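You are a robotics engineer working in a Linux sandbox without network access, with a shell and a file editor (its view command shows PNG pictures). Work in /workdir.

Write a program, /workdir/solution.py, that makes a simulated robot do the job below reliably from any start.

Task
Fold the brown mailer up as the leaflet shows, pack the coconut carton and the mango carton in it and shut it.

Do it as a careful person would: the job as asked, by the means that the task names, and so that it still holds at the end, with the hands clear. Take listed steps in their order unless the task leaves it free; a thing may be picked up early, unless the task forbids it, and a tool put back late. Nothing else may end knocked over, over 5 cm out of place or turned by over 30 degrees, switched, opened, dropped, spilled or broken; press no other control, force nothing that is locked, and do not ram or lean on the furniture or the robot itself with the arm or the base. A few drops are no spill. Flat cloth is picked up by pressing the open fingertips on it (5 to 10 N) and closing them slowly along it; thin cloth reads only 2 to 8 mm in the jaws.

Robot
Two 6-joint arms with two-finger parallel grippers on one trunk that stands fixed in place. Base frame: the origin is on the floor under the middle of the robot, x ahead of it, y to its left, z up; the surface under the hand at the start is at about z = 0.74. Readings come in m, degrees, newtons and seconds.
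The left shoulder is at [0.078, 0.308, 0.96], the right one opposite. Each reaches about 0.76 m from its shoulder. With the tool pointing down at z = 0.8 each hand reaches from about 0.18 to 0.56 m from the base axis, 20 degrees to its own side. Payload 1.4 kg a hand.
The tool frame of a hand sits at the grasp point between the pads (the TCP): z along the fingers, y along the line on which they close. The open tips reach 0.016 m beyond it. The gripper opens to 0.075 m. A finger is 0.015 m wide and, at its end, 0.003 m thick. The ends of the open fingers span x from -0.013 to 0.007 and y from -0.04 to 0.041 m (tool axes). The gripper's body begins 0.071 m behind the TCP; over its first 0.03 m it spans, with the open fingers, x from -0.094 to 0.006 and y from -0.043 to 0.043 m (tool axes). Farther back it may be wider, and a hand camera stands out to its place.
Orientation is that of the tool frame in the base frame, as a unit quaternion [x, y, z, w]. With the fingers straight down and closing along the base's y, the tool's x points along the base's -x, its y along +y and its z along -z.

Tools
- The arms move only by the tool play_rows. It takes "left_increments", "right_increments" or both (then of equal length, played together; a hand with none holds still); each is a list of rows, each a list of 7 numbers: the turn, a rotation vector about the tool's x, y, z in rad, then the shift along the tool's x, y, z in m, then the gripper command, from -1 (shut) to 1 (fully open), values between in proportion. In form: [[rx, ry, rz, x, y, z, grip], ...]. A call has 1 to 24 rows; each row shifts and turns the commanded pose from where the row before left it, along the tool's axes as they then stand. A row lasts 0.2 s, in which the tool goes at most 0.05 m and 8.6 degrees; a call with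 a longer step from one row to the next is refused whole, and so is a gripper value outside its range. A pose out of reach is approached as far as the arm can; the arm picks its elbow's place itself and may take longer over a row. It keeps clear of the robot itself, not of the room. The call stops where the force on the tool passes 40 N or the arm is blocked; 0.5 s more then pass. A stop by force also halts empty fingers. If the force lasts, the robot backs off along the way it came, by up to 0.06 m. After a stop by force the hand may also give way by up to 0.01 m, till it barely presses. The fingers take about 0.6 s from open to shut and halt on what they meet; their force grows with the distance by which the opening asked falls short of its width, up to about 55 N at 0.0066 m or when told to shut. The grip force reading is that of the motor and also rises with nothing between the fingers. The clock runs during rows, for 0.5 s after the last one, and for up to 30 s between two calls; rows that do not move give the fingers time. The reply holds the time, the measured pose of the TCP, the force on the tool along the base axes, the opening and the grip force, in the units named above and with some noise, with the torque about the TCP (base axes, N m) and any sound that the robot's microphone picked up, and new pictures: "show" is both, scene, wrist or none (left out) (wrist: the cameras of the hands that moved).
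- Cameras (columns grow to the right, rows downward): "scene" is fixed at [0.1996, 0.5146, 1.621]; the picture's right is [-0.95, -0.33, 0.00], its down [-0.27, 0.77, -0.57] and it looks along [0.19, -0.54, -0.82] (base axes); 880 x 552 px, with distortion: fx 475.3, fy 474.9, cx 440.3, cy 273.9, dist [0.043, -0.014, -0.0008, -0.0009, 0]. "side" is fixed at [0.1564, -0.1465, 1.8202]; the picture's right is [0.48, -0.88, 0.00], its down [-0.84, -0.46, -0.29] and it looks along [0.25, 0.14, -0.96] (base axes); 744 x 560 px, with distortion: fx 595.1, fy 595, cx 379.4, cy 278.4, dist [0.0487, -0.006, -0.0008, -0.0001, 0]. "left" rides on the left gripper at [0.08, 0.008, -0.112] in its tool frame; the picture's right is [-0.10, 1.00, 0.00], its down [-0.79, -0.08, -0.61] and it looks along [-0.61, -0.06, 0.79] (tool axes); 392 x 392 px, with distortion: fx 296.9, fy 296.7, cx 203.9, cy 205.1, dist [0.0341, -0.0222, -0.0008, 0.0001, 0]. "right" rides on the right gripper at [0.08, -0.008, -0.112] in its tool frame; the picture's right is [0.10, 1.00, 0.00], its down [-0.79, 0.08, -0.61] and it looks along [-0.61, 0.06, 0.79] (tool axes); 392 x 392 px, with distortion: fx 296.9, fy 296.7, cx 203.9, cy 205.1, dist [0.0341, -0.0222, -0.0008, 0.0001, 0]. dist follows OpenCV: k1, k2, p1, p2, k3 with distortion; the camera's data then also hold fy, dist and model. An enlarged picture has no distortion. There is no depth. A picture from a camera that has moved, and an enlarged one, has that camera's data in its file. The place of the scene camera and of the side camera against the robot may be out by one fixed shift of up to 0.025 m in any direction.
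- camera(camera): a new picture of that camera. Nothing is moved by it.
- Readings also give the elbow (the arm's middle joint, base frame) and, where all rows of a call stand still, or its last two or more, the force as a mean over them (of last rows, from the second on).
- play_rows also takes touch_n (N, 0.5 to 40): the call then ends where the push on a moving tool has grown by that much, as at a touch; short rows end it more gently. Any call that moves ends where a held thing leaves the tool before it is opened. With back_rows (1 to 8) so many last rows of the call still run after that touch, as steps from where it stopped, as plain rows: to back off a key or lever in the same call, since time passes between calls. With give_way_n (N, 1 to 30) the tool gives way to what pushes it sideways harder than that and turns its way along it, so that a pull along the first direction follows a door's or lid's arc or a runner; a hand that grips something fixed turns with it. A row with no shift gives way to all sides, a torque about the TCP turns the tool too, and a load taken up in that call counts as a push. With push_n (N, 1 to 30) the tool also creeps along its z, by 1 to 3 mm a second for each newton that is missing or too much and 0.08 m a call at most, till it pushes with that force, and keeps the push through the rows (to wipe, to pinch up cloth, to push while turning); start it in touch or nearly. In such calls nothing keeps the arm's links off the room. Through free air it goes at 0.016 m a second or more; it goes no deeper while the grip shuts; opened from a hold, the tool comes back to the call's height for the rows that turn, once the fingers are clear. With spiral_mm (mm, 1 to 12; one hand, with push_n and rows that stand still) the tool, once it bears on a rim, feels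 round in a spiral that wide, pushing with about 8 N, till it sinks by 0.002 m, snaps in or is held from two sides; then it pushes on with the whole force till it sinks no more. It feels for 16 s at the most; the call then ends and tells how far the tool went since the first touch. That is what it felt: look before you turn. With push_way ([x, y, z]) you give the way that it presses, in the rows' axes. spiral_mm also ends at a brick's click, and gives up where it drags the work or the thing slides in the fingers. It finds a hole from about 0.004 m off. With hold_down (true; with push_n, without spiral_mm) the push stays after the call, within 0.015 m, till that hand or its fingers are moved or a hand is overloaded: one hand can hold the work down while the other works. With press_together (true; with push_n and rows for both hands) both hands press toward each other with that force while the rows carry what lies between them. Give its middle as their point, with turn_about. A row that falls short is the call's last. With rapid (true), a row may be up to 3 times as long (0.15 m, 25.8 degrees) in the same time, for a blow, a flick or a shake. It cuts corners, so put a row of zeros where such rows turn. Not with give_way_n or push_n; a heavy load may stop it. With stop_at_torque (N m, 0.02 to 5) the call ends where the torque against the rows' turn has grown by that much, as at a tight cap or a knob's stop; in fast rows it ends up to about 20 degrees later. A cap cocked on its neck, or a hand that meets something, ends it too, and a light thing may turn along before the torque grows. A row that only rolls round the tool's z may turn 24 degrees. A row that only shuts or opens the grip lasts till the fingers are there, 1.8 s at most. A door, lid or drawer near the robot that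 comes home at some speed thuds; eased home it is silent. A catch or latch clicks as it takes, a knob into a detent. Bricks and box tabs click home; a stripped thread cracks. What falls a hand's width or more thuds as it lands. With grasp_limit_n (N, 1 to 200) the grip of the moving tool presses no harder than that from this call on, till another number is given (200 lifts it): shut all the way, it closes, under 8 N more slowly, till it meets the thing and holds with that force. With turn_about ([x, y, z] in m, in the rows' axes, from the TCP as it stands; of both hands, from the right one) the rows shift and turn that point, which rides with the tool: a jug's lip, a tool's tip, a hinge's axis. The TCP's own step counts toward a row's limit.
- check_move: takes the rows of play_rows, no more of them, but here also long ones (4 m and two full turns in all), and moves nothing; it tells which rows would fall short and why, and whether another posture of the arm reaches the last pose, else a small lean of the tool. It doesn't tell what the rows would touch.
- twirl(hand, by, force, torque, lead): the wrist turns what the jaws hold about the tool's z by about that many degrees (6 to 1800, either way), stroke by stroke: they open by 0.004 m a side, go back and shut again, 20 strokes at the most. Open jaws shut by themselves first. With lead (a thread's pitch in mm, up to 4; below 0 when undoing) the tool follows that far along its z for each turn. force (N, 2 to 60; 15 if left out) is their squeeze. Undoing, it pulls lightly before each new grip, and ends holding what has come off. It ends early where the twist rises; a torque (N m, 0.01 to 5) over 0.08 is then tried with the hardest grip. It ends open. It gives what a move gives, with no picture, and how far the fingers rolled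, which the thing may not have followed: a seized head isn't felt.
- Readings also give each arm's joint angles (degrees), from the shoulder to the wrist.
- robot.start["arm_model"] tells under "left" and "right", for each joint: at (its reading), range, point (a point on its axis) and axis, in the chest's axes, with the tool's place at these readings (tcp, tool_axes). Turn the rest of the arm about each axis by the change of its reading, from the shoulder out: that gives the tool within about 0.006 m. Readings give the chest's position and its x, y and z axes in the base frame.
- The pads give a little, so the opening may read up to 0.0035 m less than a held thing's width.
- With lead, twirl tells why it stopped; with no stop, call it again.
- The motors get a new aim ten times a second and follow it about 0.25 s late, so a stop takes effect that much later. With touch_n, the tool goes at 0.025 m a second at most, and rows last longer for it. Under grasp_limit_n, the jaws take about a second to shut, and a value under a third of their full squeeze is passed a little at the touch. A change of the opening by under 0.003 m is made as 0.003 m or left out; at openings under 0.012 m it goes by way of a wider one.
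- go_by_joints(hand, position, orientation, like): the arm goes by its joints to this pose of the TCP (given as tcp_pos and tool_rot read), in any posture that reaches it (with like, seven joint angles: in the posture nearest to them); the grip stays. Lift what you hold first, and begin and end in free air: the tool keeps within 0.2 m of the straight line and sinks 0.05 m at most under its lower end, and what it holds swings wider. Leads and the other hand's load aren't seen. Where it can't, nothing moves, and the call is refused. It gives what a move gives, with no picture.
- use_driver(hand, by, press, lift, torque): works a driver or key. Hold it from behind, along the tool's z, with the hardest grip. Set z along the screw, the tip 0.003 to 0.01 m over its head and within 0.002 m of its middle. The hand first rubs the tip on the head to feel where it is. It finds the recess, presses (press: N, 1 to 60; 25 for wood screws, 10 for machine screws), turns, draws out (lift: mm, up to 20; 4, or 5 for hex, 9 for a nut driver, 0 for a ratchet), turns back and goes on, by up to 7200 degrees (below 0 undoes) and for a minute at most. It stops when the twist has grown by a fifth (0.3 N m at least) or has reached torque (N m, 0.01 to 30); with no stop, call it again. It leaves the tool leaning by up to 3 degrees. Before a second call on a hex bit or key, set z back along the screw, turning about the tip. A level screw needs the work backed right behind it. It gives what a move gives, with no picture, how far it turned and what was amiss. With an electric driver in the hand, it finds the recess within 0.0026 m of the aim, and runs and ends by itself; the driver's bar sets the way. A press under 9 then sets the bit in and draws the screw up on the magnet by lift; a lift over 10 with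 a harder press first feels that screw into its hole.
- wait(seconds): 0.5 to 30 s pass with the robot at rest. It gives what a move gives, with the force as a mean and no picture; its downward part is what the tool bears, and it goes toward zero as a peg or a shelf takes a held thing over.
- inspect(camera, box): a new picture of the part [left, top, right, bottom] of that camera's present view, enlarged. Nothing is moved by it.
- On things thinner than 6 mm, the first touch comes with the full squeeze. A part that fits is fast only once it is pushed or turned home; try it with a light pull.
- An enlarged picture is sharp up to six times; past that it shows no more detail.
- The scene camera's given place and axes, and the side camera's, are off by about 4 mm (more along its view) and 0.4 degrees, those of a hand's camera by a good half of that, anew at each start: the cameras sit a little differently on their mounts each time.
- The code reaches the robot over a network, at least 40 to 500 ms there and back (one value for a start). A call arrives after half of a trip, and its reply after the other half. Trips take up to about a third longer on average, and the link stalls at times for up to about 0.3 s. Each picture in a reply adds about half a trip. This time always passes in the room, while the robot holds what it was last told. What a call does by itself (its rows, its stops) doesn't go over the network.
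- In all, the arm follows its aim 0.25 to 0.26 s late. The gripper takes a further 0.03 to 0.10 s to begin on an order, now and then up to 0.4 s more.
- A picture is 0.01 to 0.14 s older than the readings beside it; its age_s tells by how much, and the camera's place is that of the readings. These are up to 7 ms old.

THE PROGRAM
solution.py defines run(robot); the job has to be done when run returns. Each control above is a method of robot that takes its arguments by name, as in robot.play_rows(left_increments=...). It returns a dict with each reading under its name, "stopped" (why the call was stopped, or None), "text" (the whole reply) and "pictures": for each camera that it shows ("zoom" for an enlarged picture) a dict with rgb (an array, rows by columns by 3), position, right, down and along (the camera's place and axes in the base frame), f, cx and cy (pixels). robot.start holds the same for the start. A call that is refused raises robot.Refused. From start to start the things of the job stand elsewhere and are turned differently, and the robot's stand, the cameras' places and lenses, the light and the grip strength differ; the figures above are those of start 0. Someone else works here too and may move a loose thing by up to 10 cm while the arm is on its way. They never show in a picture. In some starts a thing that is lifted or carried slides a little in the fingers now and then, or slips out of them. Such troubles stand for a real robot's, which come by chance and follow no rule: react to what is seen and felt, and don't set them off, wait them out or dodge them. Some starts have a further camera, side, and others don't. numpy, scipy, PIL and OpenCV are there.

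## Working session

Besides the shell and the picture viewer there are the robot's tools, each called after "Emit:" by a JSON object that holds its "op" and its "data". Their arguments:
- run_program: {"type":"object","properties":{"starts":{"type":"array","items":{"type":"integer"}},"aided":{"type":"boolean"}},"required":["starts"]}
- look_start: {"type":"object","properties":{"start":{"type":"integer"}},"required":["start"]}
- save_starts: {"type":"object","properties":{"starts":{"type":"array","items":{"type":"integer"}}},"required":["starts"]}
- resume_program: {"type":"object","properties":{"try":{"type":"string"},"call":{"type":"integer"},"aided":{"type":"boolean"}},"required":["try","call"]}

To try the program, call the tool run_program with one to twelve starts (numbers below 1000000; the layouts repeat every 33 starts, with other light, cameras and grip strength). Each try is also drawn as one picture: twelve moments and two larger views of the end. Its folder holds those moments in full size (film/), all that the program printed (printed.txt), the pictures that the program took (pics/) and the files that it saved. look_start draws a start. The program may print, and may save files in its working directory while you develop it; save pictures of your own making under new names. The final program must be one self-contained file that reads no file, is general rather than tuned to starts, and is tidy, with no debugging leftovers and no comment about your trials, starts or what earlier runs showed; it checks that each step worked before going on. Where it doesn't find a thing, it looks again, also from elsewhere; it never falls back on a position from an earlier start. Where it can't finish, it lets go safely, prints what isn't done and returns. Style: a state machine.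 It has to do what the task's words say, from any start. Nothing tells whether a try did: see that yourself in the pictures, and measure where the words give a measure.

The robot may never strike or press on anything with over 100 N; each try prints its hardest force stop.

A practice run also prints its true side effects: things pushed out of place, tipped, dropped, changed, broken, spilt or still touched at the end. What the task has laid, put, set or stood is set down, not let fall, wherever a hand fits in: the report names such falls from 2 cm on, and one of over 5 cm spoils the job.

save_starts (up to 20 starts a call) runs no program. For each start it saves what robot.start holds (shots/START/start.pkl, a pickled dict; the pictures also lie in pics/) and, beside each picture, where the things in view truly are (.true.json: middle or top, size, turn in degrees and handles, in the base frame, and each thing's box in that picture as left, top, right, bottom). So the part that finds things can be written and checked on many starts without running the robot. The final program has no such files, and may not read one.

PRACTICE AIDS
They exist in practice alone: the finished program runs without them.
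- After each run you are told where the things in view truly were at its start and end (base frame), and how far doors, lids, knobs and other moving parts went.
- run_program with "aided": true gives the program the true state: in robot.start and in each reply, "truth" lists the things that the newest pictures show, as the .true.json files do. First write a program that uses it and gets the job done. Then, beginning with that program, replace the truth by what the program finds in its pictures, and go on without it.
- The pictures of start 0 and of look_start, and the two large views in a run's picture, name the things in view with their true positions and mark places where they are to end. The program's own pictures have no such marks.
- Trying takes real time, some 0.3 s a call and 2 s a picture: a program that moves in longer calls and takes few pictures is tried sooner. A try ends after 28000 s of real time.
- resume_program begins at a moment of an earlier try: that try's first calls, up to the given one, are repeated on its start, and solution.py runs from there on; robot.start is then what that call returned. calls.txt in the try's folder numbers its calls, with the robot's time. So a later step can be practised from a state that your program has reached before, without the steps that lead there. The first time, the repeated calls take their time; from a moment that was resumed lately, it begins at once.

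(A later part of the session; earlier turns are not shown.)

```bash
cd /workdir; ls; wc -l src/*.py dev/*.py; cat src/a_base.py
```

```text
dev
pics
runs
shots
solution.py
src
start0
   412 src/a_base.py
   462 src/b_see.py
   138 src/c_fold.py
   297 src/d_bench.py
   301 src/e_job.py
     9 dev/build.py
    52 dev/dry.py
    89 dev/geo.py
   142 dev/harness.py
     8 dev/lay.py
   104 dev/lib0.py
   110 dev/model.py
    12 dev/sheet.py
    18 dev/util.py
    69 dev/wfit.py
  2223 total
"""Fold a roll-end mailer from its flat blank, pack two cartons in it and shut it.

Lengths are in mm and angles in degrees. "World" is the base frame with z counted
from the table top. The mailer's own frame has u to its right, v toward its lid, z up.
"""
from typing import NamedTuple

import cv2
import numpy as np
from scipy.ndimage import map_coordinates
from scipy.optimize import least_squares
from scipy.spatial import cKDTree
from scipy.spatial.transform import Rotation

TABLE = np.array([0.0, 0.0, 740.0])
UP = np.array([0.0, 0.0, 1.0])
FINGER = 16.0           # fingertips beyond the TCP
OPEN = 75.0             # widest opening of the jaws


class Failed(Exception):
    """A step could not be done."""


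# ---------------------------------------------------------------- geometry

def sind(a):
    return np.sin(np.radians(a))


def cosd(a):
    return np.cos(np.radians(a))


def wrap(a):
    return (a + 180.0) % 360.0 - 180.0


def unit(v):
    v = np.asarray(v, float)
    return v / np.linalg.norm(v)


def rotation(vector):
    return Rotation.from_rotvec(vector).as_matrix()


def rotvec(matrix):
    return Rotation.from_matrix(matrix).as_rotvec()


def spin(axis, angle):
    return rotation(unit(axis) * np.radians(angle))


def heading(azimuth):
    return np.array([cosd(azimuth), sind(azimuth), 0.0])


def attitude(camera, lean=0.0, toward=0.0):
    """Tool axes: fingers down with the hand's camera at one azimuth, then leant toward another."""
    x = heading(camera)
    upright = np.stack([x, np.cross(-UP, x), -UP], axis=1)
    return spin(heading(toward + 90), lean) @ upright


class Frame:
    """A place on the table and a turn about the vertical."""

    def __init__(self, x, y, yaw):
        self.x, self.y, self.yaw = float(x), float(y), float(wrap(yaw))
        self.origin = np.array([self.x, self.y, 0.0])
        self.axes = spin(UP, yaw)

    def world(self, points):
        return self.origin + np.asarray(points, float) @ self.axes.T

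    def local(self, points):
        return (np.asarray(points, float) - self.origin) @ self.axes

    def moved(self, x, y, yaw=0.0):
        return Frame(self.x + x, self.y + y, self.yaw + yaw)


# ---------------------------------------------------------------- arms

JOINT_RANGE = np.array([[-148, 173], [-88, 118], [2, 175], [-88, 88], [2, 178], [-118, 118]], float)
JOINT_FRICTION = np.radians([0.1, 0.2, 0.15, 0.5, 0.35, 0.5])
JOINT_STIFFNESS = np.array([350, 500, 500, 17, 11, 8.0])    # N m per rad
STIFFNESS = 1.8         # N per mm that a hand is commanded into the table
LINK_MASS = (1.0, 0.9, 0.45, 0.35, 0.7)
LENS = np.array([80.0, 0.0, -128.0])    # hand camera from the fingertips, tool axes
# Spread of the unknowns in an arm's error model: joint offsets, sag of four joints under
# their load, shift and tilt of the arm's mount, turn and shift of the camera's mount.
ARM_SPREAD = np.array([0.05] * 6 + [0.002, 0.002, 0.015, 0.02] + [10, 6, 5] + [0.012] * 2
                      + [0.006] * 3 + [2.0] * 3)
ARM_TERMS = 15
HAND_CORNERS = np.array([(x, y, z) for x, y, z in ((6, 46, -78), (-94, 46, -78), (-94, 46, -117), (104, 22, -124),
                                                   (104, 22, -154), (76, 22, -124)) for y in (y, -y)], float)
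SLAB_CORNER = np.array([165.0, 132.0])      # front and top of the slab that carries the arms
WEIGHTS = np.array([200, 200, 200, 1, 1, 1])    # of a pose's turn against its shift


def shoulder_of(side):
    return np.array([60.0, -300.0 * side, 220.0])


def posture(side, tip, axes):
    """The joints (point, axis) of an arm that holds this pose, and its room to the nearest limit."""
    upper, fore = 264.0, 252.2
    base = shoulder_of(side)
    along = axes[:, 2]
    wrist = tip - axes @ [44.0, 0.0, 165.7 + FINGER]
    azimuth = np.degrees(np.arctan2(*(wrist - base)[1::-1]))
    out, across = heading(azimuth), heading(azimuth + 90)

    def ray(angle):
        return out * sind(angle) + UP * cosd(angle)

    pitch = np.degrees(np.arctan2(along @ out, along[2])) % 360
    zero_x = np.cross(across, ray(pitch))
    roll = np.degrees(np.arctan2(axes[:, 0] @ np.cross(along, zero_x), axes[:, 0] @ zero_x))
    shoulder, knuckle = base + 20 * out, wrist - 74 * ray(pitch)
    span = knuckle - shoulder
    reach = np.linalg.norm(span)
    bend = np.degrees(np.arccos(np.clip((reach ** 2 - upper ** 2 - fore ** 2) / (2 * upper * fore), -1, 1)))
    lift = np.degrees(np.arctan2(span @ out, span[2]) - np.arctan2(fore * sind(bend), upper + fore * cosd(bend)))
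    angles = np.array([azimuth * side, lift, bend + 13.8, pitch - lift - bend - 13.8,
                       np.degrees(np.arccos(np.clip(along @ across, -1, 1))), roll])
    room = min((angles - JOINT_RANGE[:, 0]).min(), (JOINT_RANGE[:, 1] - angles).min(),
               (upper + fore - reach) / 2)
    joints = [(base, UP), (shoulder, across), (shoulder + upper * ray(lift), across),
              (knuckle, across), (wrist, ray(pitch - 90)), (wrist, along)]
    return joints, room


def error_terms(side, tip, axes):
    """How each unknown of the error model turns (rad) and shifts the hand at its fingertips."""
    joints, _ = posture(side, tip, axes)

    def twist(point, axis):
        return np.r_[axis, np.cross(axis, tip - point)]

    points = [point for point, _ in joints[1:5]]
    centres = [(a + b) / 2 for a, b in zip(points, points[1:])] + [points[3], points[3] + 70 * axes[:, 2]]
    terms = [twist(*joint) for joint in joints]
    for j in range(1, 5):
        point, axis = joints[j]
        load = sum(np.cross(c - point, -9.8e-3 * m * UP) @ axis
                   for m, c in list(zip(LINK_MASS, centres))[j - 1:])
        terms.append(terms[j] * load)
    terms += [np.r_[0, 0, 0, e] for e in np.eye(3)]
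    terms += [twist(joints[0][0], e) for e in np.eye(3)[:2]]
    terms += [twist(tip + axes @ LENS, e) for e in axes.T]
    terms += [np.r_[0, 0, 0, e] for e in axes.T]
    return np.array(terms).T


def slab_room(tip, axes):
    return ((tip + HAND_CORNERS @ axes.T)[:, ::2] - SLAB_CORNER).max(axis=1).min()


def joint_steps(side, pose, change):
    """The joints' turns that make a small change of a pose; damped, for an arm near full stretch."""
    joints = WEIGHTS[:, None] * error_terms(side, *pose)[:, :6]
    return np.linalg.solve(joints.T @ joints + 50 * np.eye(6), joints.T @ (WEIGHTS * change))


def difference(pose, other):
    """The turn (rad) and shift that take one pose (tip, axes) to another."""
    return np.r_[rotvec(other[1] @ pose[1].T), other[0] - pose[0]]


def displaced(pose, change):
    return pose[0] + change[3:], rotation(change[:3]) @ pose[1]


class Pose(NamedTuple):
    """A hand's fingertips, axes and opening, and how far the load that it exerts bends each joint."""
    tip: np.ndarray
    axes: np.ndarray
    opening: float = 0.0
    strain: np.ndarray = np.zeros(6)

    def moved(self, by):
        return self._replace(tip=self.tip + by)


class Link:
    """The robot and its latest readings."""

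    def __init__(self, robot):
        self.robot = robot
        self.readings = dict(robot.start)
        self.clicks = 0

    def call(self, name, **arguments):
        reply = getattr(self.robot, name)(**arguments)
        self.readings.update(reply)
        self.clicks += sum(line.count("click") for line in reply["text"].splitlines() if line.startswith("heard"))
        return reply

    def play(self, rows, **options):
        """Plays each arm's rows together; tells why they were stopped, if they were."""
        for first in range(0, len(next(iter(rows.values()))), 24):
            reply = self.call("play_rows", **options,
                              **{arm.name + "_increments": each[first:first + 24] for arm, each in rows.items()})
            if reply["stopped"] or any(arm.name + " hand out of reach" in reply["text"] for arm in rows):
                for arm in rows:
                    arm.stay()
                return reply["stopped"] or "out of reach"
        return None

    def together(self, ways, step, **options):
        """Takes both arms through their poses in step; where card only slides between the jaws, they go on."""
        for _ in range(4):
            rows = {arm: [] for arm in ways}
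            for poses in zip(*ways.values()):
                count = max(arm.row_count(pose, step) for arm, pose in zip(ways, poses))
                for arm, pose in zip(ways, poses):
                    rows[arm] += arm.rows([pose], step, count)
            stop = self.play(rows, **options)
            if not stop or "left the tool" not in stop:
                break
            arm, way = next(iter(ways.items()))
            done = int(np.argmin([np.linalg.norm(difference(pose, arm.pose()) * WEIGHTS) for pose in way]))
            ways = {arm: way[done:] for arm, way in ways.items()}
        return stop


class Arm:
    """One arm, moved by the true place of the point between its fingertips.

    The aim is the pose that it should read. The pose sent leads the aim by what each soft
    joint loses: a steady part, learnt in free air, its friction, and its strain under a load."""

    def __init__(self, link, name):
        self.link, self.name = link, name
        self.side = 1 if name == "right" else -1
        self.model = np.zeros(len(ARM_SPREAD))
        self.steady, self.friction, self.strain = np.zeros((3, 6))
        self.aim = self.sent = self.reading()
        self.opening = self.gap()

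    def reading(self):
        axes = Rotation.from_quat(self.link.readings[self.name + "_tool_rot"]).as_matrix()
        tcp = np.array(self.link.readings[self.name + "_tcp_pos"]) * 1000 - TABLE
        return tcp + FINGER * axes[:, 2], axes

    def gap(self):
        return self.link.readings[self.name + "_finger_gap"] * 1000

    def force(self):
        return np.array(self.link.readings[self.name + "_contact_force"])

    def error(self, pose):
        return error_terms(self.side, *pose[:2])[:, :ARM_TERMS] @ self.model[:ARM_TERMS]

    def as_read(self, pose):
        read = pose
        for _ in range(4):
            read = displaced(pose, -self.error(read))
        return read

    def pose(self):
        return Pose(*displaced(self.reading(), self.error(self.reading())), self.gap())

    def target(self):
        return Pose(*displaced(self.aim, self.error(self.aim)), self.opening)

    def exerting(self, pose, force, at=(0.0, 0.0, 0.0)):
        """The pose with a force exerted at a point of the hand, given in its axes from the fingertips."""
        wrench = np.r_[np.cross(pose.axes @ at, force), force] / 1000
        return pose._replace(strain=wrench @ error_terms(self.side, *pose[:2])[:, :6] / JOINT_STIFFNESS)

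    def room(self, pose):
        """How far a pose keeps the joints from their limits and the hand from the robot's slab."""
        read = displaced(pose, -self.error(pose))
        return min(posture(self.side, *read)[1], slab_room(*read))

    def within_reach(self, pose):
        """The pose, drawn in toward the shoulder as far as it has to be."""
        inward = unit((shoulder_of(self.side) - pose.tip) * [1, 1, 0])
        return next((pose.moved(by * inward) for by in range(0, 200, 10) if self.room(pose.moved(by * inward)) > 7), pose)

    def clear_of_slab(self, pose):
        """The pose, tilted about its fingertips as far as the hand has to keep off the robot's slab."""
        if slab_room(*pose[:2]) > 35:
            return pose
        error = self.error(pose)
        for _ in range(14):
            if min(slab_room(*pose[:2]), slab_room(*displaced(pose, -error))) < 7:
                pose = pose._replace(axes=spin([0, 1, 0], 1) @ pose.axes)
        return pose

    def stay(self):
        """Takes the pose where the arm has stopped as its aim."""
        self.aim = self.sent = self.reading()
        self.steady = -self.friction - self.strain

    def stay_on_line(self, aim, sent, way, beyond=0.0):
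        """The robot has ended a move along a line by itself, with its command so far beyond the hand."""
        tip = self.reading()[0]
        self.aim = aim[0] + way * ((tip - aim[0]) @ way), aim[1]
        self.sent = sent[0] + way * ((tip - sent[0]) @ way + beyond), sent[1]
        self.steady = joint_steps(self.side, self.aim, difference(self.aim, self.sent)) - self.friction - self.strain

    def lead(self, step):
        self.friction = np.clip(self.friction + 6 * step, -JOINT_FRICTION, JOINT_FRICTION)

    def miss(self):
        return np.linalg.norm(self.reading()[0] - self.aim[0])

    def correction(self, most):
        """The joints' turns that take the hand toward its aim, by so many mm at most."""
        step = joint_steps(self.side, self.aim, difference(self.reading(), self.aim))
        step *= min(0.85, most / (self.miss() + 1e-6))
        self.lead(step)
        return step

    def learn(self, most=25.0):
        self.steady = self.steady + self.correction(most)

    def row(self, aim):
        joints = error_terms(self.side, *aim)[:, :6]
        self.lead(joint_steps(self.side, aim, difference(self.aim, aim)))
        change = difference(self.sent, displaced(aim, joints @ (self.steady + self.friction + self.strain)))
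        change /= max(1.0, np.linalg.norm(change[:3]) / 0.145, np.linalg.norm(change[3:]) / 47)
        (tip, axes), (next_tip, next_axes) = self.sent, displaced(self.sent, change)
        self.aim, self.sent = aim, (next_tip, next_axes)
        shift = axes.T @ (next_tip - tip - FINGER * (next_axes[:, 2] - axes[:, 2])) / 1000
        grip = np.clip(2 * self.opening / OPEN - 1, -1, 1)
        return [float(value) for value in (*rotvec(axes.T @ next_axes), *shift, grip)]

    def row_count(self, pose, step):
        change, bend = difference(self.target(), pose), pose.strain - self.strain
        size = max(np.linalg.norm(change[3:]) / step, np.linalg.norm(change[:3]) / 0.12,
                   np.abs(bend * [600, 600, 400, 200, 150, 50]).max() / step)
        return int(size + 0.999) or 1

    def rows(self, way, step, count=None):
        """Rows through the poses of a way, at most step mm each."""
        rows = []
        for pose in way:
            last, parts = self.target()._replace(strain=self.strain), count or self.row_count(pose, step)
            for share in np.arange(1, parts + 1) / parts:
                self.opening = last.opening + share * (pose.opening - last.opening)
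                self.strain = last.strain + share * (pose.strain - last.strain)
                rows.append(self.row(self.as_read(displaced(last, share * difference(last, pose)))))
        return rows

    def rest_rows(self, count):
        return [self.row(self.aim) for _ in range(count)]

    def play(self, rows, **options):
        return self.link.play({self: rows}, **options)

    def follow(self, way, step=30.0, rest=0, **options):
        return self.link.together({self: way + way[-1:] * rest}, step, **options)

    def stroke(self, way, parts, step=8.0, **options):
        """Follows a way against a flap, and between its parts makes up for what the hand falls behind."""
        behind = np.zeros(6)
        for part in np.array_split(np.arange(len(way)), parts):
            if part[0]:
                behind = behind + self.correction(6.0)
            self.follow([way[k]._replace(strain=way[k].strain + behind) for k in part], step, **options)

    def move(self, tip=None, axes=None, opening=None, **options):
        now = self.target()
        return self.follow([Pose(now.tip if tip is None else np.asarray(tip, float),
                                 now.axes if axes is None else axes,
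                                 now.opening if opening is None else opening)], **options)

    def swing(self, pose, step=40.0, rest=1):
        """Goes round the shoulder to a pose, and turns the wrist the way that it can go."""
        def polar(tip, axes, opening, _):
            x, y, z = tip - shoulder_of(self.side)
            azimuth = np.degrees(np.arctan2(y, x))
            return np.r_[azimuth, np.hypot(x, y), z, opening, rotvec(attitude(azimuth + 180).T @ axes)]

        first, last = polar(*self.target()), polar(*pose)
        parts = int(abs(last - first)[0] / 20 + np.linalg.norm((last - first)[4:]))
        return self.follow([Pose(shoulder_of(self.side) + radius * heading(azimuth) + z * UP,
                                 attitude(azimuth + 180) @ rotation(turn), opening)
                            for azimuth, radius, z, opening, *turn in np.linspace(first, last, parts + 2)[1:-1]] + [pose],
                           step, rest)

    def shift(self, by, **options):
        return self.move(self.target().tip + by, **options)

    def grip(self, opening, rest=3, **options):
        """Moves the fingers alone."""
        return self.follow([self.target()._replace(opening=opening, strain=self.strain)], rest=rest, **options)

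    def settle(self, within=1.2):
        """Corrects a small miss; a larger one that stays means that something is in the way."""
        steady = self.steady.copy()
        for _ in range(3):
            if self.miss() < within and np.linalg.norm(difference(self.reading(), self.aim)[:3]) < 0.015:
                return
            self.learn(4.0)
            self.play(self.rest_rows(2))
        if self.miss() > 5:
            self.steady = steady
            raise Failed(f"something is in the {self.name} hand's way")

    def hold_down(self, force):
        steady = self.steady
        self.play(self.rest_rows(5), push_n=force, hold_down=True, push_way=(-self.sent[1][2]).tolist())
        self.stay_on_line(self.aim, self.sent, -UP, force / STIFFNESS)
        self.steady, self.strain = steady, self.strain + self.steady - steady
```

```bash
cd /workdir; cat src/b_see.py
```

```text
# ---------------------------------------------------------------- pictures

CARD = 2.6              # thickness of the board
# Edges of the right half of the flat blank against the table, counter-clockwise; then its slots.
BLANK_EDGES = (
    [(11, -120.3), (90.5, -120.3), (90.5, -118.5), (118, -116.5), (142.5, -102), (142.5, -64), (139, -60.4)],
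    [(143, -58.4), (157.3, -58.4), (157.3, -54.5), (224.8, -51.2), (224.8, -41)],
    [(224.8, -19), (224.8, 19)],
    [(224.8, 41), (224.8, 51.2), (157.3, 54.5), (157.3, 58.4), (143, 58.4)],
    [(139, 60.4), (142.5, 64), (142.5, 102), (118, 116.5), (100, 117.8)],
    [(100, 128.5), (110, 136), (120, 146), (128, 157), (136, 170), (136, 205), (82, 224.5), (82, 230.5)],
    [(77, 232), (77, 266), (75, 275), (70, 282), (62, 286), (55, 287), (0, 287)],
    [(84.4, 18), (84.4, 42), (88.9, 42), (88.9, 18), (84.4, 18)],
    [(84.4, -42), (84.4, -18), (88.9, -18), (88.9, -42), (84.4, -42)],
)
# A finger's section: distance from its tip, reach of its slanted side, thickness.
FINGER_SHAPE = ((0, -5, 3), (8, -13, 4), (30, -36, 8), (42, -50, 14), (60, -76, 22), (68, -94, 25), (78, -94, 25))
SCENE_SPREAD = np.array([0.007] * 3 + [15.0] * 3)     # of the scene camera's turn (rad) and shift


def edge_samples(lines, step):
    """Points along the lines and their mirror images, with outward normals."""
    points, normals = [], []
    for line in lines:
        for a, b in zip(np.array(line, float), np.array(line[1:], float)):
            count = int(np.linalg.norm(b - a) / step)
            du, dv = unit(b - a)
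            for share in (np.arange(count) + 0.5) / max(count, 1):
                u, v = a + share * (b - a)
                points += [(u, v, CARD), (-u, v, CARD)]
                normals += [(dv, -du, 0), (-dv, -du, 0)]
    return np.array(points), np.array(normals)


BLANK_POINTS, BLANK_NORMALS = edge_samples(BLANK_EDGES, 4.0)


def hand_shape(gap):
    """Convex pieces of a gripper, from its fingertips in tool axes."""
    pieces = [[(x, sign * (gap / 2 + y), -back) for back, slant, thick in pair
               for x in (slant, 6.5) for y in (0, thick)]
              for sign in (1, -1) for pair in zip(FINGER_SHAPE, FINGER_SHAPE[1:])]
    pieces.append([(x, y, z) for x in (-94, 6) for y in (-46, 46) for z in (-117, -78)])
    return np.array(pieces, float)


def arm_balls(side, tip, axes):
    """Balls (middle, radius) that cover an arm and its hand camera."""
    joints = [point for point, _ in posture(side, tip, axes)[0][:5]]
    chain = zip(joints, joints[1:] + [tip - 115 * axes[:, 2]], (65, 58, 52, 50, 52))
    balls = [(a + share * (b - a), radius) for a, b, radius in chain for share in np.linspace(0, 1, 9)]
    return balls + [(tip + axes @ [x, 0, -135], 34) for x in (30, 60, 90)]


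class Camera:
    """A pinhole camera with distortion; the rows of axes are right, down and along."""

    def __init__(self, origin, axes, lens):
        self.origin, self.axes, self.lens = origin, axes, lens

    @classmethod
    def of(cls, picture):
        lens = (picture["f"], picture.get("fy", picture["f"]), picture["cx"], picture["cy"],
                *picture.get("dist", (0, 0, 0, 0, 0)))
        return cls(np.array(picture["position"]) * 1000 - TABLE,
                   np.array([picture["right"], picture["down"], picture["along"]]), lens)

    def moved(self, change, pivot):
        turn = rotation(change[:3])
        return Camera(pivot + turn @ (self.origin - pivot) + change[3:], self.axes @ turn.T, self.lens)

    def depth(self, points):
        return (points - self.origin) @ self.axes[2]

    def project(self, points):
        fx, fy, cx, cy, k1, k2, p1, p2, k3 = self.lens
        seen = (points - self.origin) @ self.axes.T
        depth = np.maximum(seen[..., 2], 5.0)
        x, y = seen[..., 0] / depth, seen[..., 1] / depth
        r2 = np.minimum(x * x + y * y, 1.5)
        scale = 1 + r2 * (k1 + r2 * (k2 + r2 * k3))
        return np.stack([fx * (x * scale + 3 * p2 * x * x + 2 * p1 * x * y + p2 * y * y) + cx,
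                         fy * (y * scale + 3 * p1 * y * y + 2 * p2 * x * y + p1 * x * x) + cy], axis=-1)


class View:
    """A picture, its camera, and where the robot hides the scene in it."""

    def __init__(self, picture):
        self.rgb = np.asarray(picture["rgb"])
        self.camera = Camera.of(picture)
        self.log = np.log(cv2.GaussianBlur(self.rgb.astype(np.float32), (0, 0), 1.0) + 4)
        red, green, blue = np.moveaxis(self.log, 2, 0)
        self.likeness = {"mailer": 3 * green - red - blue, "coconut": blue - red, "mango": red - blue + (green - blue) / 2}
        self.cardness = self.likeness["mailer"]
        self.hidden = np.zeros(self.rgb.shape[:2], np.uint8)

    def hide(self, pieces, margin):
        mask = np.zeros_like(self.hidden)
        for piece in pieces:
            outline = np.clip(self.camera.project(piece), -5000, 5000).astype(np.int32)
            cv2.fillConvexPoly(mask, cv2.convexHull(outline), 1)
        self.hidden |= cv2.dilate(mask, np.ones((2 * margin + 1,) * 2, np.uint8))

    def hide_balls(self, balls):
        for middle, radius in balls:
            depth, distance = self.camera.depth(middle), np.linalg.norm(middle - self.camera.origin)
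            if depth > 0.5 * distance:
                size = self.camera.lens[0] * radius * distance / depth ** 2
                cv2.circle(self.hidden, tuple(self.camera.project(middle).astype(int).tolist()), int(size), 1, -1)

    def sample(self, image, pixels):
        return map_coordinates(image, [pixels[..., 1], pixels[..., 0]], order=1, mode="nearest")

    def clear(self, pixels):
        return map_coordinates(self.hidden, [pixels[..., 1], pixels[..., 0]], order=0, cval=1) == 0


def across_edges(camera, points, normals):
    """Pixels of edge points on the table, and the outward directions across the edges there."""
    pixels = camera.project(points)
    along = camera.project(points + np.cross(UP, normals)) - pixels
    across = along[:, ::-1] * [1, -1] / np.linalg.norm(along, axis=1, keepdims=True)
    outward = np.sign(((camera.project(points + normals) - pixels) * across).sum(axis=1))
    return pixels, across * outward[:, None]


def peak(profiles):
    """Place (in samples, between them too) and height of each row's maximum."""
    index = profiles[:, 1:-1].argmax(axis=1) + 1
    before, top, after = (profiles[np.arange(len(index)), index + k] for k in (-1, 0, 1))
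    return index + np.clip((after - before) / np.maximum(4 * top - 2 * before - 2 * after, 1e-6), -1, 1), top


def fit_outline(view, frame, pivot, start, spread, windows):
    """The change of the camera's pose that lays the flat blank's outline on its picture.

    Returns the change, its information matrix, and how many of how many edge points agree."""
    points, normals = frame.world(BLANK_POINTS), BLANK_NORMALS @ frame.axes.T
    change = np.array(start, float)
    for window in windows:
        camera = view.camera.moved(change, pivot)
        pixels, across = across_edges(camera, points, normals)
        seen = view.clear(pixels) & (camera.depth(points) > 50)
        if seen.sum() < 20:
            return change, np.zeros((6, 6)), 0, 1
        pixels, across = pixels[seen], across[seen]
        offsets = np.arange(-window - 2, window + 2.1, 0.5)
        grid = pixels[:, None] + offsets[:, None] * across[:, None]
        values, clear = view.sample(view.cardness, grid), view.clear(grid)
        place, height = peak((values[:, :-4] - values[:, 4:]) * (clear[:, :-4] & clear[:, 4:]))
        found = height > 0.08
        edges = (pixels + (offsets[2] + place[:, None] / 2) * across)[found]
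        used, across = points[seen][found], across[found]

        def misfit(x):
            off = ((view.camera.moved(x, pivot).project(used) - edges) * across).sum(axis=1)
            return np.r_[off, (x - start) / spread * window / 4]

        fit = least_squares(misfit, change, loss="cauchy", f_scale=window / 6, x_scale=spread)
        change = fit.x
    return change, fit.jac.T @ fit.jac * 2, int((np.abs(fit.fun[:-6]) < 1.2).sum()), int(seen.sum())


def coarse_turn(view, frame, change, pivot, reach):
    """Adds to a camera's change the pan and tilt, of up to reach pixels, that best match the outline."""
    camera = view.camera.moved(change, pivot)
    points = frame.world(BLANK_POINTS)
    pixels, across = across_edges(camera, points, BLANK_NORMALS @ frame.axes.T)
    ahead = camera.depth(points) > 50
    steps = np.arange(-reach, reach + 1, 3)
    slides = np.stack(np.meshgrid(steps, steps), axis=-1).reshape(-1, 1, 2)
    inner, outer = pixels[ahead] - 5 * across[ahead] + slides, pixels[ahead] + 5 * across[ahead] + slides
    contrast = np.clip(view.sample(view.cardness, inner) - view.sample(view.cardness, outer), -0.3, 0.3)
    right, down = slides[(contrast * view.clear(inner) * view.clear(outer)).sum(axis=1).argmax(), 0]
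    turn = (camera.axes[0] * down - camera.axes[1] * right) / camera.lens[0]
    return change + np.r_[turn, np.cross(turn, pivot - camera.origin)]


class Calibration:
    """Both arms' error models and the flat blank's place, from hand-camera pictures of the blank."""

    def __init__(self, arms, frame):
        self.arms, self.first, self.frame = arms, frame, frame
        self.size = len(ARM_SPREAD)
        self.normal = np.diag(1 / np.r_[ARM_SPREAD, ARM_SPREAD, 0.05, 20, 20] ** 2)
        self.pull, self.values = np.zeros((2, 2 * self.size + 3))

    def add(self, arm, view):
        """Takes in one picture; tells whether the blank was recognised in it."""
        tip, axes = arm.reading()
        terms = np.zeros((6, len(self.values)))
        first = self.size * self.arms.index(arm)
        terms[:, first:first + self.size] = error_terms(arm.side, tip, axes)
        terms[:, -3] = -np.r_[UP, np.cross(UP, tip - self.first.origin)]
        terms[3:5, -2:] = -np.eye(2)
        expected = terms @ self.values
        spread = np.array([0.06] * 3 + [10.0] * 3)
        for start in (expected, coarse_turn(view, self.first, expected, tip, 72)):
            change, information, agree, seen = fit_outline(view, self.first, tip, start, spread,
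                                                           (24, 18, 13, 9, 6, 4, 3, 3))
            if agree > max(50, 0.75 * seen):
                break
        else:
            return False
        weight = np.linalg.inv(np.linalg.inv(information) + np.diag([0.0035 ** 2] * 3 + [0.6 ** 2] * 3))
        self.normal += terms.T @ weight @ terms
        self.pull += terms.T @ weight @ change
        self.values = np.linalg.solve(self.normal, self.pull)
        for k, each in enumerate(self.arms):
            each.model = self.values[k * self.size:(k + 1) * self.size]
        yaw, x, y = self.values[-3:]
        self.frame = self.first.moved(x, y, np.degrees(yaw))
        return True


# ---------------------------------------------------------------- things made of flat panels

def whole(half):
    return half + [(-u, v) for u, v in half[::-1]]


EAR_OUTLINE = [(89.5, 60.4), (139, 60.4), (142.5, 64), (142.5, 102), (118, 116.5), (89.5, 118.5)]
# The mailer's panels as they lie in the blank: parent, place of the crease, outline.
MIDDLE_PANELS = {
    "floor": (None, 0.0, whole([(93.2, -56.5), (93.2, 56.5)])),
    "front": ("floor", -56.5, whole([(90.5, -120.3), (90.5, -56.5)])),
    "back": ("floor", 56.5, whole([(90.5, 56.5), (90.5, 119.4)])),
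    "lid": ("back", 119.4, whole([(82.5, 119.4), (82.5, 229.8)])),
    "tuck": ("lid", 229.1, whole([(77, 229.1), (77, 266), (75, 275), (70, 282), (62, 286), (55, 287)])),
}
SIDE_PANELS = {
    "outer": ("floor", 93.2, [(93.2, -58.4), (157.3, -58.4), (157.3, 58.4), (93.2, 58.4)]),
    "rim": ("outer", 156.3, [(156.3, -54.5), (163, -54.3), (163, 54.3), (156.3, 54.5)]),
    "inner": ("rim", 163.0, [(163, -54.3), (224.8, -51.2), (224.8, 51.2), (163, 54.3)]),
    "front ear": ("front", 89.5, [(u, -v) for u, v in EAR_OUTLINE]),
    "back ear": ("back", 89.5, EAR_OUTLINE),
    "wing": ("lid", 82.0, [(82, 122), (100, 128.5), (110, 136), (120, 146), (128, 157), (136, 170), (136, 205),
                           (82, 224.5)]),
}


class Shape:
    """Convex panels, each with an outline in its own plane."""

    def __init__(self, name, outlines, thickness):
        self.name, self.thickness = name, thickness
        self.sides, samples = [], []
        for index, outline in enumerate(outlines):
            corners = np.array(outline, float)
            runs = np.roll(corners, -1, axis=0) - corners
            normals = runs[:, ::-1] * [1, -1] / np.linalg.norm(runs, axis=1, keepdims=True)
            normals *= np.sign(normals[0] @ (corners[0] - corners.mean(axis=0)))
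            self.sides.append((normals, (normals * corners).sum(axis=1)))
            for corner, run, normal in zip(corners, runs, normals):
                count = int(np.linalg.norm(run) / 4)
                samples += [(index, *(corner + run * (k + 0.5) / count), 0, *normal, 0) for k in range(count)]
        samples = np.array(samples)
        self.owner, self.points, self.normals = samples[:, 0].astype(int), samples[:, 1:4], samples[:, 4:]

    def places(self, frame, angles):
        """Each panel's axes and origin in the world."""
        axes, origins = (np.array(each) for each in zip(*self.layout(angles)))
        return frame.axes @ axes, frame.world(origins)

    def rim(self, frame, angles=None, owner=None, local=None):
        """The world's points that lie so on these panels; if none are given, all along the panels' edges."""
        owner, local = (self.owner, self.points) if owner is None else (owner, local)
        axes, origins = self.places(frame, angles or {})
        return origins[owner] + np.einsum("nij,nj->ni", axes[owner], local)

    def pieces(self, frame, angles=None):
        points = self.rim(frame, angles)
        return [points[self.owner == index] for index in range(len(self.sides))]

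    def hits(self, places, eye, points):
        """Where the ray to each point first meets a panel, as a share of the way there."""
        first = np.full(len(points), np.inf)
        for (normals, offsets), axes, origin in zip(self.sides, *places):
            start, rays = (eye - origin) @ axes, (points - eye) @ axes
            share = -start[2] / np.where(np.abs(rays[:, 2]) < 1e-6, 1e-6, rays[:, 2])
            inside = ((start[:2] + share[:, None] * rays[:, :2]) @ normals.T < offsets + 0.5).all(axis=1)
            first = np.where(inside & (share > 0), np.minimum(first, share), first)
        return first

    def edges(self, frame, angles, eye):
        """The edge points that are seen from an eye and have something else behind them."""
        places = self.places(frame, angles)
        axes, origins = places[0][self.owner], places[1][self.owner]
        points = origins + np.einsum("nij,nj->ni", axes, self.points)
        normals, faces = np.einsum("nij,nj->ni", axes, self.normals), axes[:, :, 2]
        distance = np.linalg.norm(points - eye, axis=1)
        outward = np.cross(points - eye, np.cross(faces, normals))
        length = np.linalg.norm(outward, axis=1)
        outward *= (np.sign((outward * normals).sum(axis=1)) / (length + 1e-9))[:, None]
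        lift = np.sign((outward * faces).sum(axis=1)) * self.thickness / 2
        lift[(points[:, 2] < self.thickness) & (faces[:, 2] > 0.99)] = self.thickness / 2
        points = points + lift[:, None] * faces
        front, behind = (self.hits(places, eye, points + k * outward) for k in (0, 3))
        gap = (behind - 1) * distance
        seen = ((front - 1) * distance > -5) & (gap > 6) & (length > 0.3 * distance)
        return Edges(self.owner[seen], (self.points + lift[:, None] * UP)[seen], points[seen], outward[seen],
                     np.isinf(gap[seen]))


class Edges(NamedTuple):
    """Edge points: their panel, place on it and in the world, outward way, and whether the room is behind."""
    owner: np.ndarray
    local: np.ndarray
    points: np.ndarray
    outward: np.ndarray
    free: np.ndarray


class Mailer(Shape):
    """Its creases are named by their flap and its side: 1 right, -1 left, 0 middle."""
    contrast = 0.3

    def __init__(self):
        self.panels = {(name, 0): panel for name, panel in MIDDLE_PANELS.items()}
        self.panels.update({(name, side): (parent, side * crease, [(side * u, v) for u, v in outline])
                            for side in (1, -1) for name, (parent, crease, outline) in SIDE_PANELS.items()})
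        super().__init__("mailer", [outline for _, _, outline in self.panels.values()], CARD)

    def layout(self, angles):
        places = {}
        for (name, side), (parent, crease, _) in self.panels.items():
            axes, origin = places.get((parent, side)) or places.get((parent, 0), (np.eye(3), CARD / 2 * UP))
            angle = angles.get((name, side), 0.0) * np.sign(crease)
            c, s = cosd(angle), sind(angle)
            turn = np.array([[c, 0, -s], [0, 1, 0], [s, 0, c]] if side else [[1, 0, 0], [0, c, -s], [0, s, c]])
            point = crease * np.eye(3)[0 if side else 1]
            places[name, side] = axes @ turn, origin + axes @ (point - turn @ point)
        return places.values()


class Carton(Shape):
    SIZE = np.array([108.0, 46.0, 21.0])
    contrast = 0.9

    def __init__(self, name):
        self.faces, outlines = [], []
        for order in ((0, 1, 2), (1, 2, 0), (2, 0, 1)):
            (a, b, c), axes = self.SIZE[list(order)] / 2, np.eye(3)[:, order]
            for sign in (1, -1):
                self.faces.append((axes, sign * c * axes[:, 2] + self.SIZE[2] / 2 * UP))
                outlines.append(whole([(a, -b), (a, b)]))
        super().__init__(name, outlines, 0.0)

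    def layout(self, angles):
        return self.faces


MAILER = Mailer()
CARTONS = {name: Carton(name) for name in ("coconut", "mango")}


def search(view, shape, angles, frame, reach, turns, cell=4.0):
    """The frame, within a reach and turns of this one, at which a thing's outline best shows; and how well."""
    eye, steps = view.camera.origin, int(reach / cell)
    half = steps + int(480 / cell)
    spots = frame.origin + cell * np.stack([*np.mgrid[-half:half + 1, -half:half + 1], np.zeros((2 * half + 1,) * 2)], -1)
    pixels = view.camera.project(spots)
    top = view.sample(view.likeness[shape.name], pixels).astype(np.float32)
    top[~view.clear(pixels) | (view.camera.depth(spots) < 50)] = np.nan
    best = (-np.inf, frame)
    for turn in turns:
        edges = shape.edges(Frame(frame.x, frame.y, frame.yaw + turn), angles, eye)
        every = np.flatnonzero(edges.free & (edges.points[:, 2] < 0.5 * eye[2]))
        every = every[::len(every) // 120 + 1]
        cells = []
        for offset in (-1.3 * cell, 1.3 * cell):
            rays = edges.points[every] + offset * edges.outward[every] - eye
            ground = eye - rays * eye[2] / rays[:, 2:] - frame.origin
            cells.append(np.clip(np.rint(ground[:, :2] / cell).astype(int) + half - steps, 0, 2 * (half - steps)))
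        score = np.zeros((2 * steps + 1,) * 2)
        for (a, b), (c, d) in zip(*cells):
            step = top[a:a + len(score), b:b + len(score)] - top[c:c + len(score), d:d + len(score)]
            score += np.nan_to_num(np.clip(step / shape.contrast, -1, 1)) / len(every)
        x, y = cell * (np.array(np.unravel_index(score.argmax(), score.shape)) - steps)
        best = max(best, (score.max(), Frame(frame.x + x, frame.y + y, frame.yaw + turn)), key=lambda each: each[0])
    return best[::-1]


def match(view, shape, edges, window):
    """For edge points in plain view: their index, the nearby pixel that shows an edge, the way across, and its strength."""
    camera = view.camera
    pixels = camera.project(edges.points)
    along = camera.project(edges.points + np.cross(edges.points - camera.origin, edges.outward) / 300) - pixels
    across = along[:, ::-1] * [1, -1] / (np.linalg.norm(along, axis=1, keepdims=True) + 1e-9)
    across *= np.sign(((camera.project(edges.points + edges.outward) - pixels) * across).sum(axis=1))[:, None]
    seen = np.flatnonzero(view.clear(pixels) & (camera.depth(edges.points) > 50) & edges.free)
    offsets = np.arange(-window - 2, window + 2.1, 0.5)
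    grid = pixels[seen, None] + offsets[:, None] * across[seen, None]
    values, clear = view.sample(view.likeness[shape.name], grid), view.clear(grid)
    place, height = peak((values[:, :-4] - values[:, 4:]) * (clear[:, :-4] & clear[:, 4:]) / shape.contrast)
    return seen, pixels[seen] + (offsets[2] + place[:, None] / 2) * across[seen], across[seen], height


def fit(views, shape, frame, angles, doubt, windows):
    """Moves a thing till its edges lie on those in the pictures; tells the frame and the share of edges that agree."""
    spread = np.array([doubt, doubt, doubt / 2])
    values, agree = np.zeros(3), 0.0
    for window in windows:
        found, count = [], 0
        for view in views:
            edges = shape.edges(frame.moved(*values), angles, view.camera.origin)
            seen, pixels, across, strength = match(view, shape, edges, window)
            good, count = strength > 0.25, count + max(len(seen), 0.5 * edges.free.sum())
            found.append((view.camera, edges.owner[seen[good]], edges.local[seen[good]], pixels[good], across[good]))
        if sum(len(each[1]) for each in found) < 12:
            return frame, 0.0

        def misfit(x):
            off = [((camera.project(shape.rim(frame.moved(*x), angles, owner, local)) - pixels) * across).sum(axis=1)
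                   for camera, owner, local, pixels, across in found]
            return np.concatenate(off + [x / spread * window / 4])

        result = least_squares(misfit, values, loss="cauchy", f_scale=window / 4, x_scale=spread, xtol=1e-3, ftol=1e-3)
        values, agree = result.x, (np.abs(result.fun[:-3]) < 2.0).sum() / count
    return frame.moved(*values), agree


def find(view, shape, angles, frame, reach, turn):
    """Looks for a thing within a reach and a turn of a frame; tells its frame and the share of edges that agree."""
    step = 10 if isinstance(shape, Carton) else 5
    frame, _ = search(view, shape, angles, frame, reach, np.arange(-turn, turn + 1, step), 5.0)
    frame, _ = search(view, shape, angles, frame, 16, np.linspace(-step, step, 7), 2.5)
    return fit([view], shape, frame, angles, 6.0, (6, 4, 3))


class Table:
    """What the scene picture shows of the table's top: its near edge, its margins, and what stands at its back."""
    CELL = 5.0

    def __init__(self, view):
        x, y = np.mgrid[150:950:self.CELL, -650:650:self.CELL]
        cells = np.stack([x, y, 0 * x], axis=-1)
        pixels = view.camera.project(cells)
        red, green, blue = (view.sample(view.log[..., k], pixels) for k in range(3))
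        seen = view.clear(pixels)
        wood = seen & (x > 320) & (x < 620) & (np.abs(y) < 440)
        grey = red - green < 0.6 * np.median((red - green)[wood])
        yellow = 2 * green - red - blue > np.median((2 * green - red - blue)[wood]) + 0.065
        other = cv2.morphologyEx((seen & (grey | yellow)).astype(np.uint8), cv2.MORPH_OPEN, np.ones((3, 3))) > 0
        middle = np.abs(y) < 400
        beyond = (other & middle).sum(axis=1) > 0.5 * (seen & middle).sum(axis=1)
        self.near = x[beyond & (x[:, 0] < 400), 0].max(initial=150.0) + self.CELL
        self.bounds = cKDTree(np.r_[cells[other], cells[-1]][:, :2])
        self.stand = cKDTree(np.r_[cells[other & middle & (x > 520)], cells[-1]][:, :2])

    def margin(self, points):
        return self.bounds.query(points[..., :2])[0].min()

    def room(self, points):
        return self.stand.query(points[..., :2])[0].min()

    def depth(self, y, width):
        """How far ahead the table is free in a lane."""
        return self.stand.data[np.abs(self.stand.data[:, 1] - y) < width / 2, 0].min()
```

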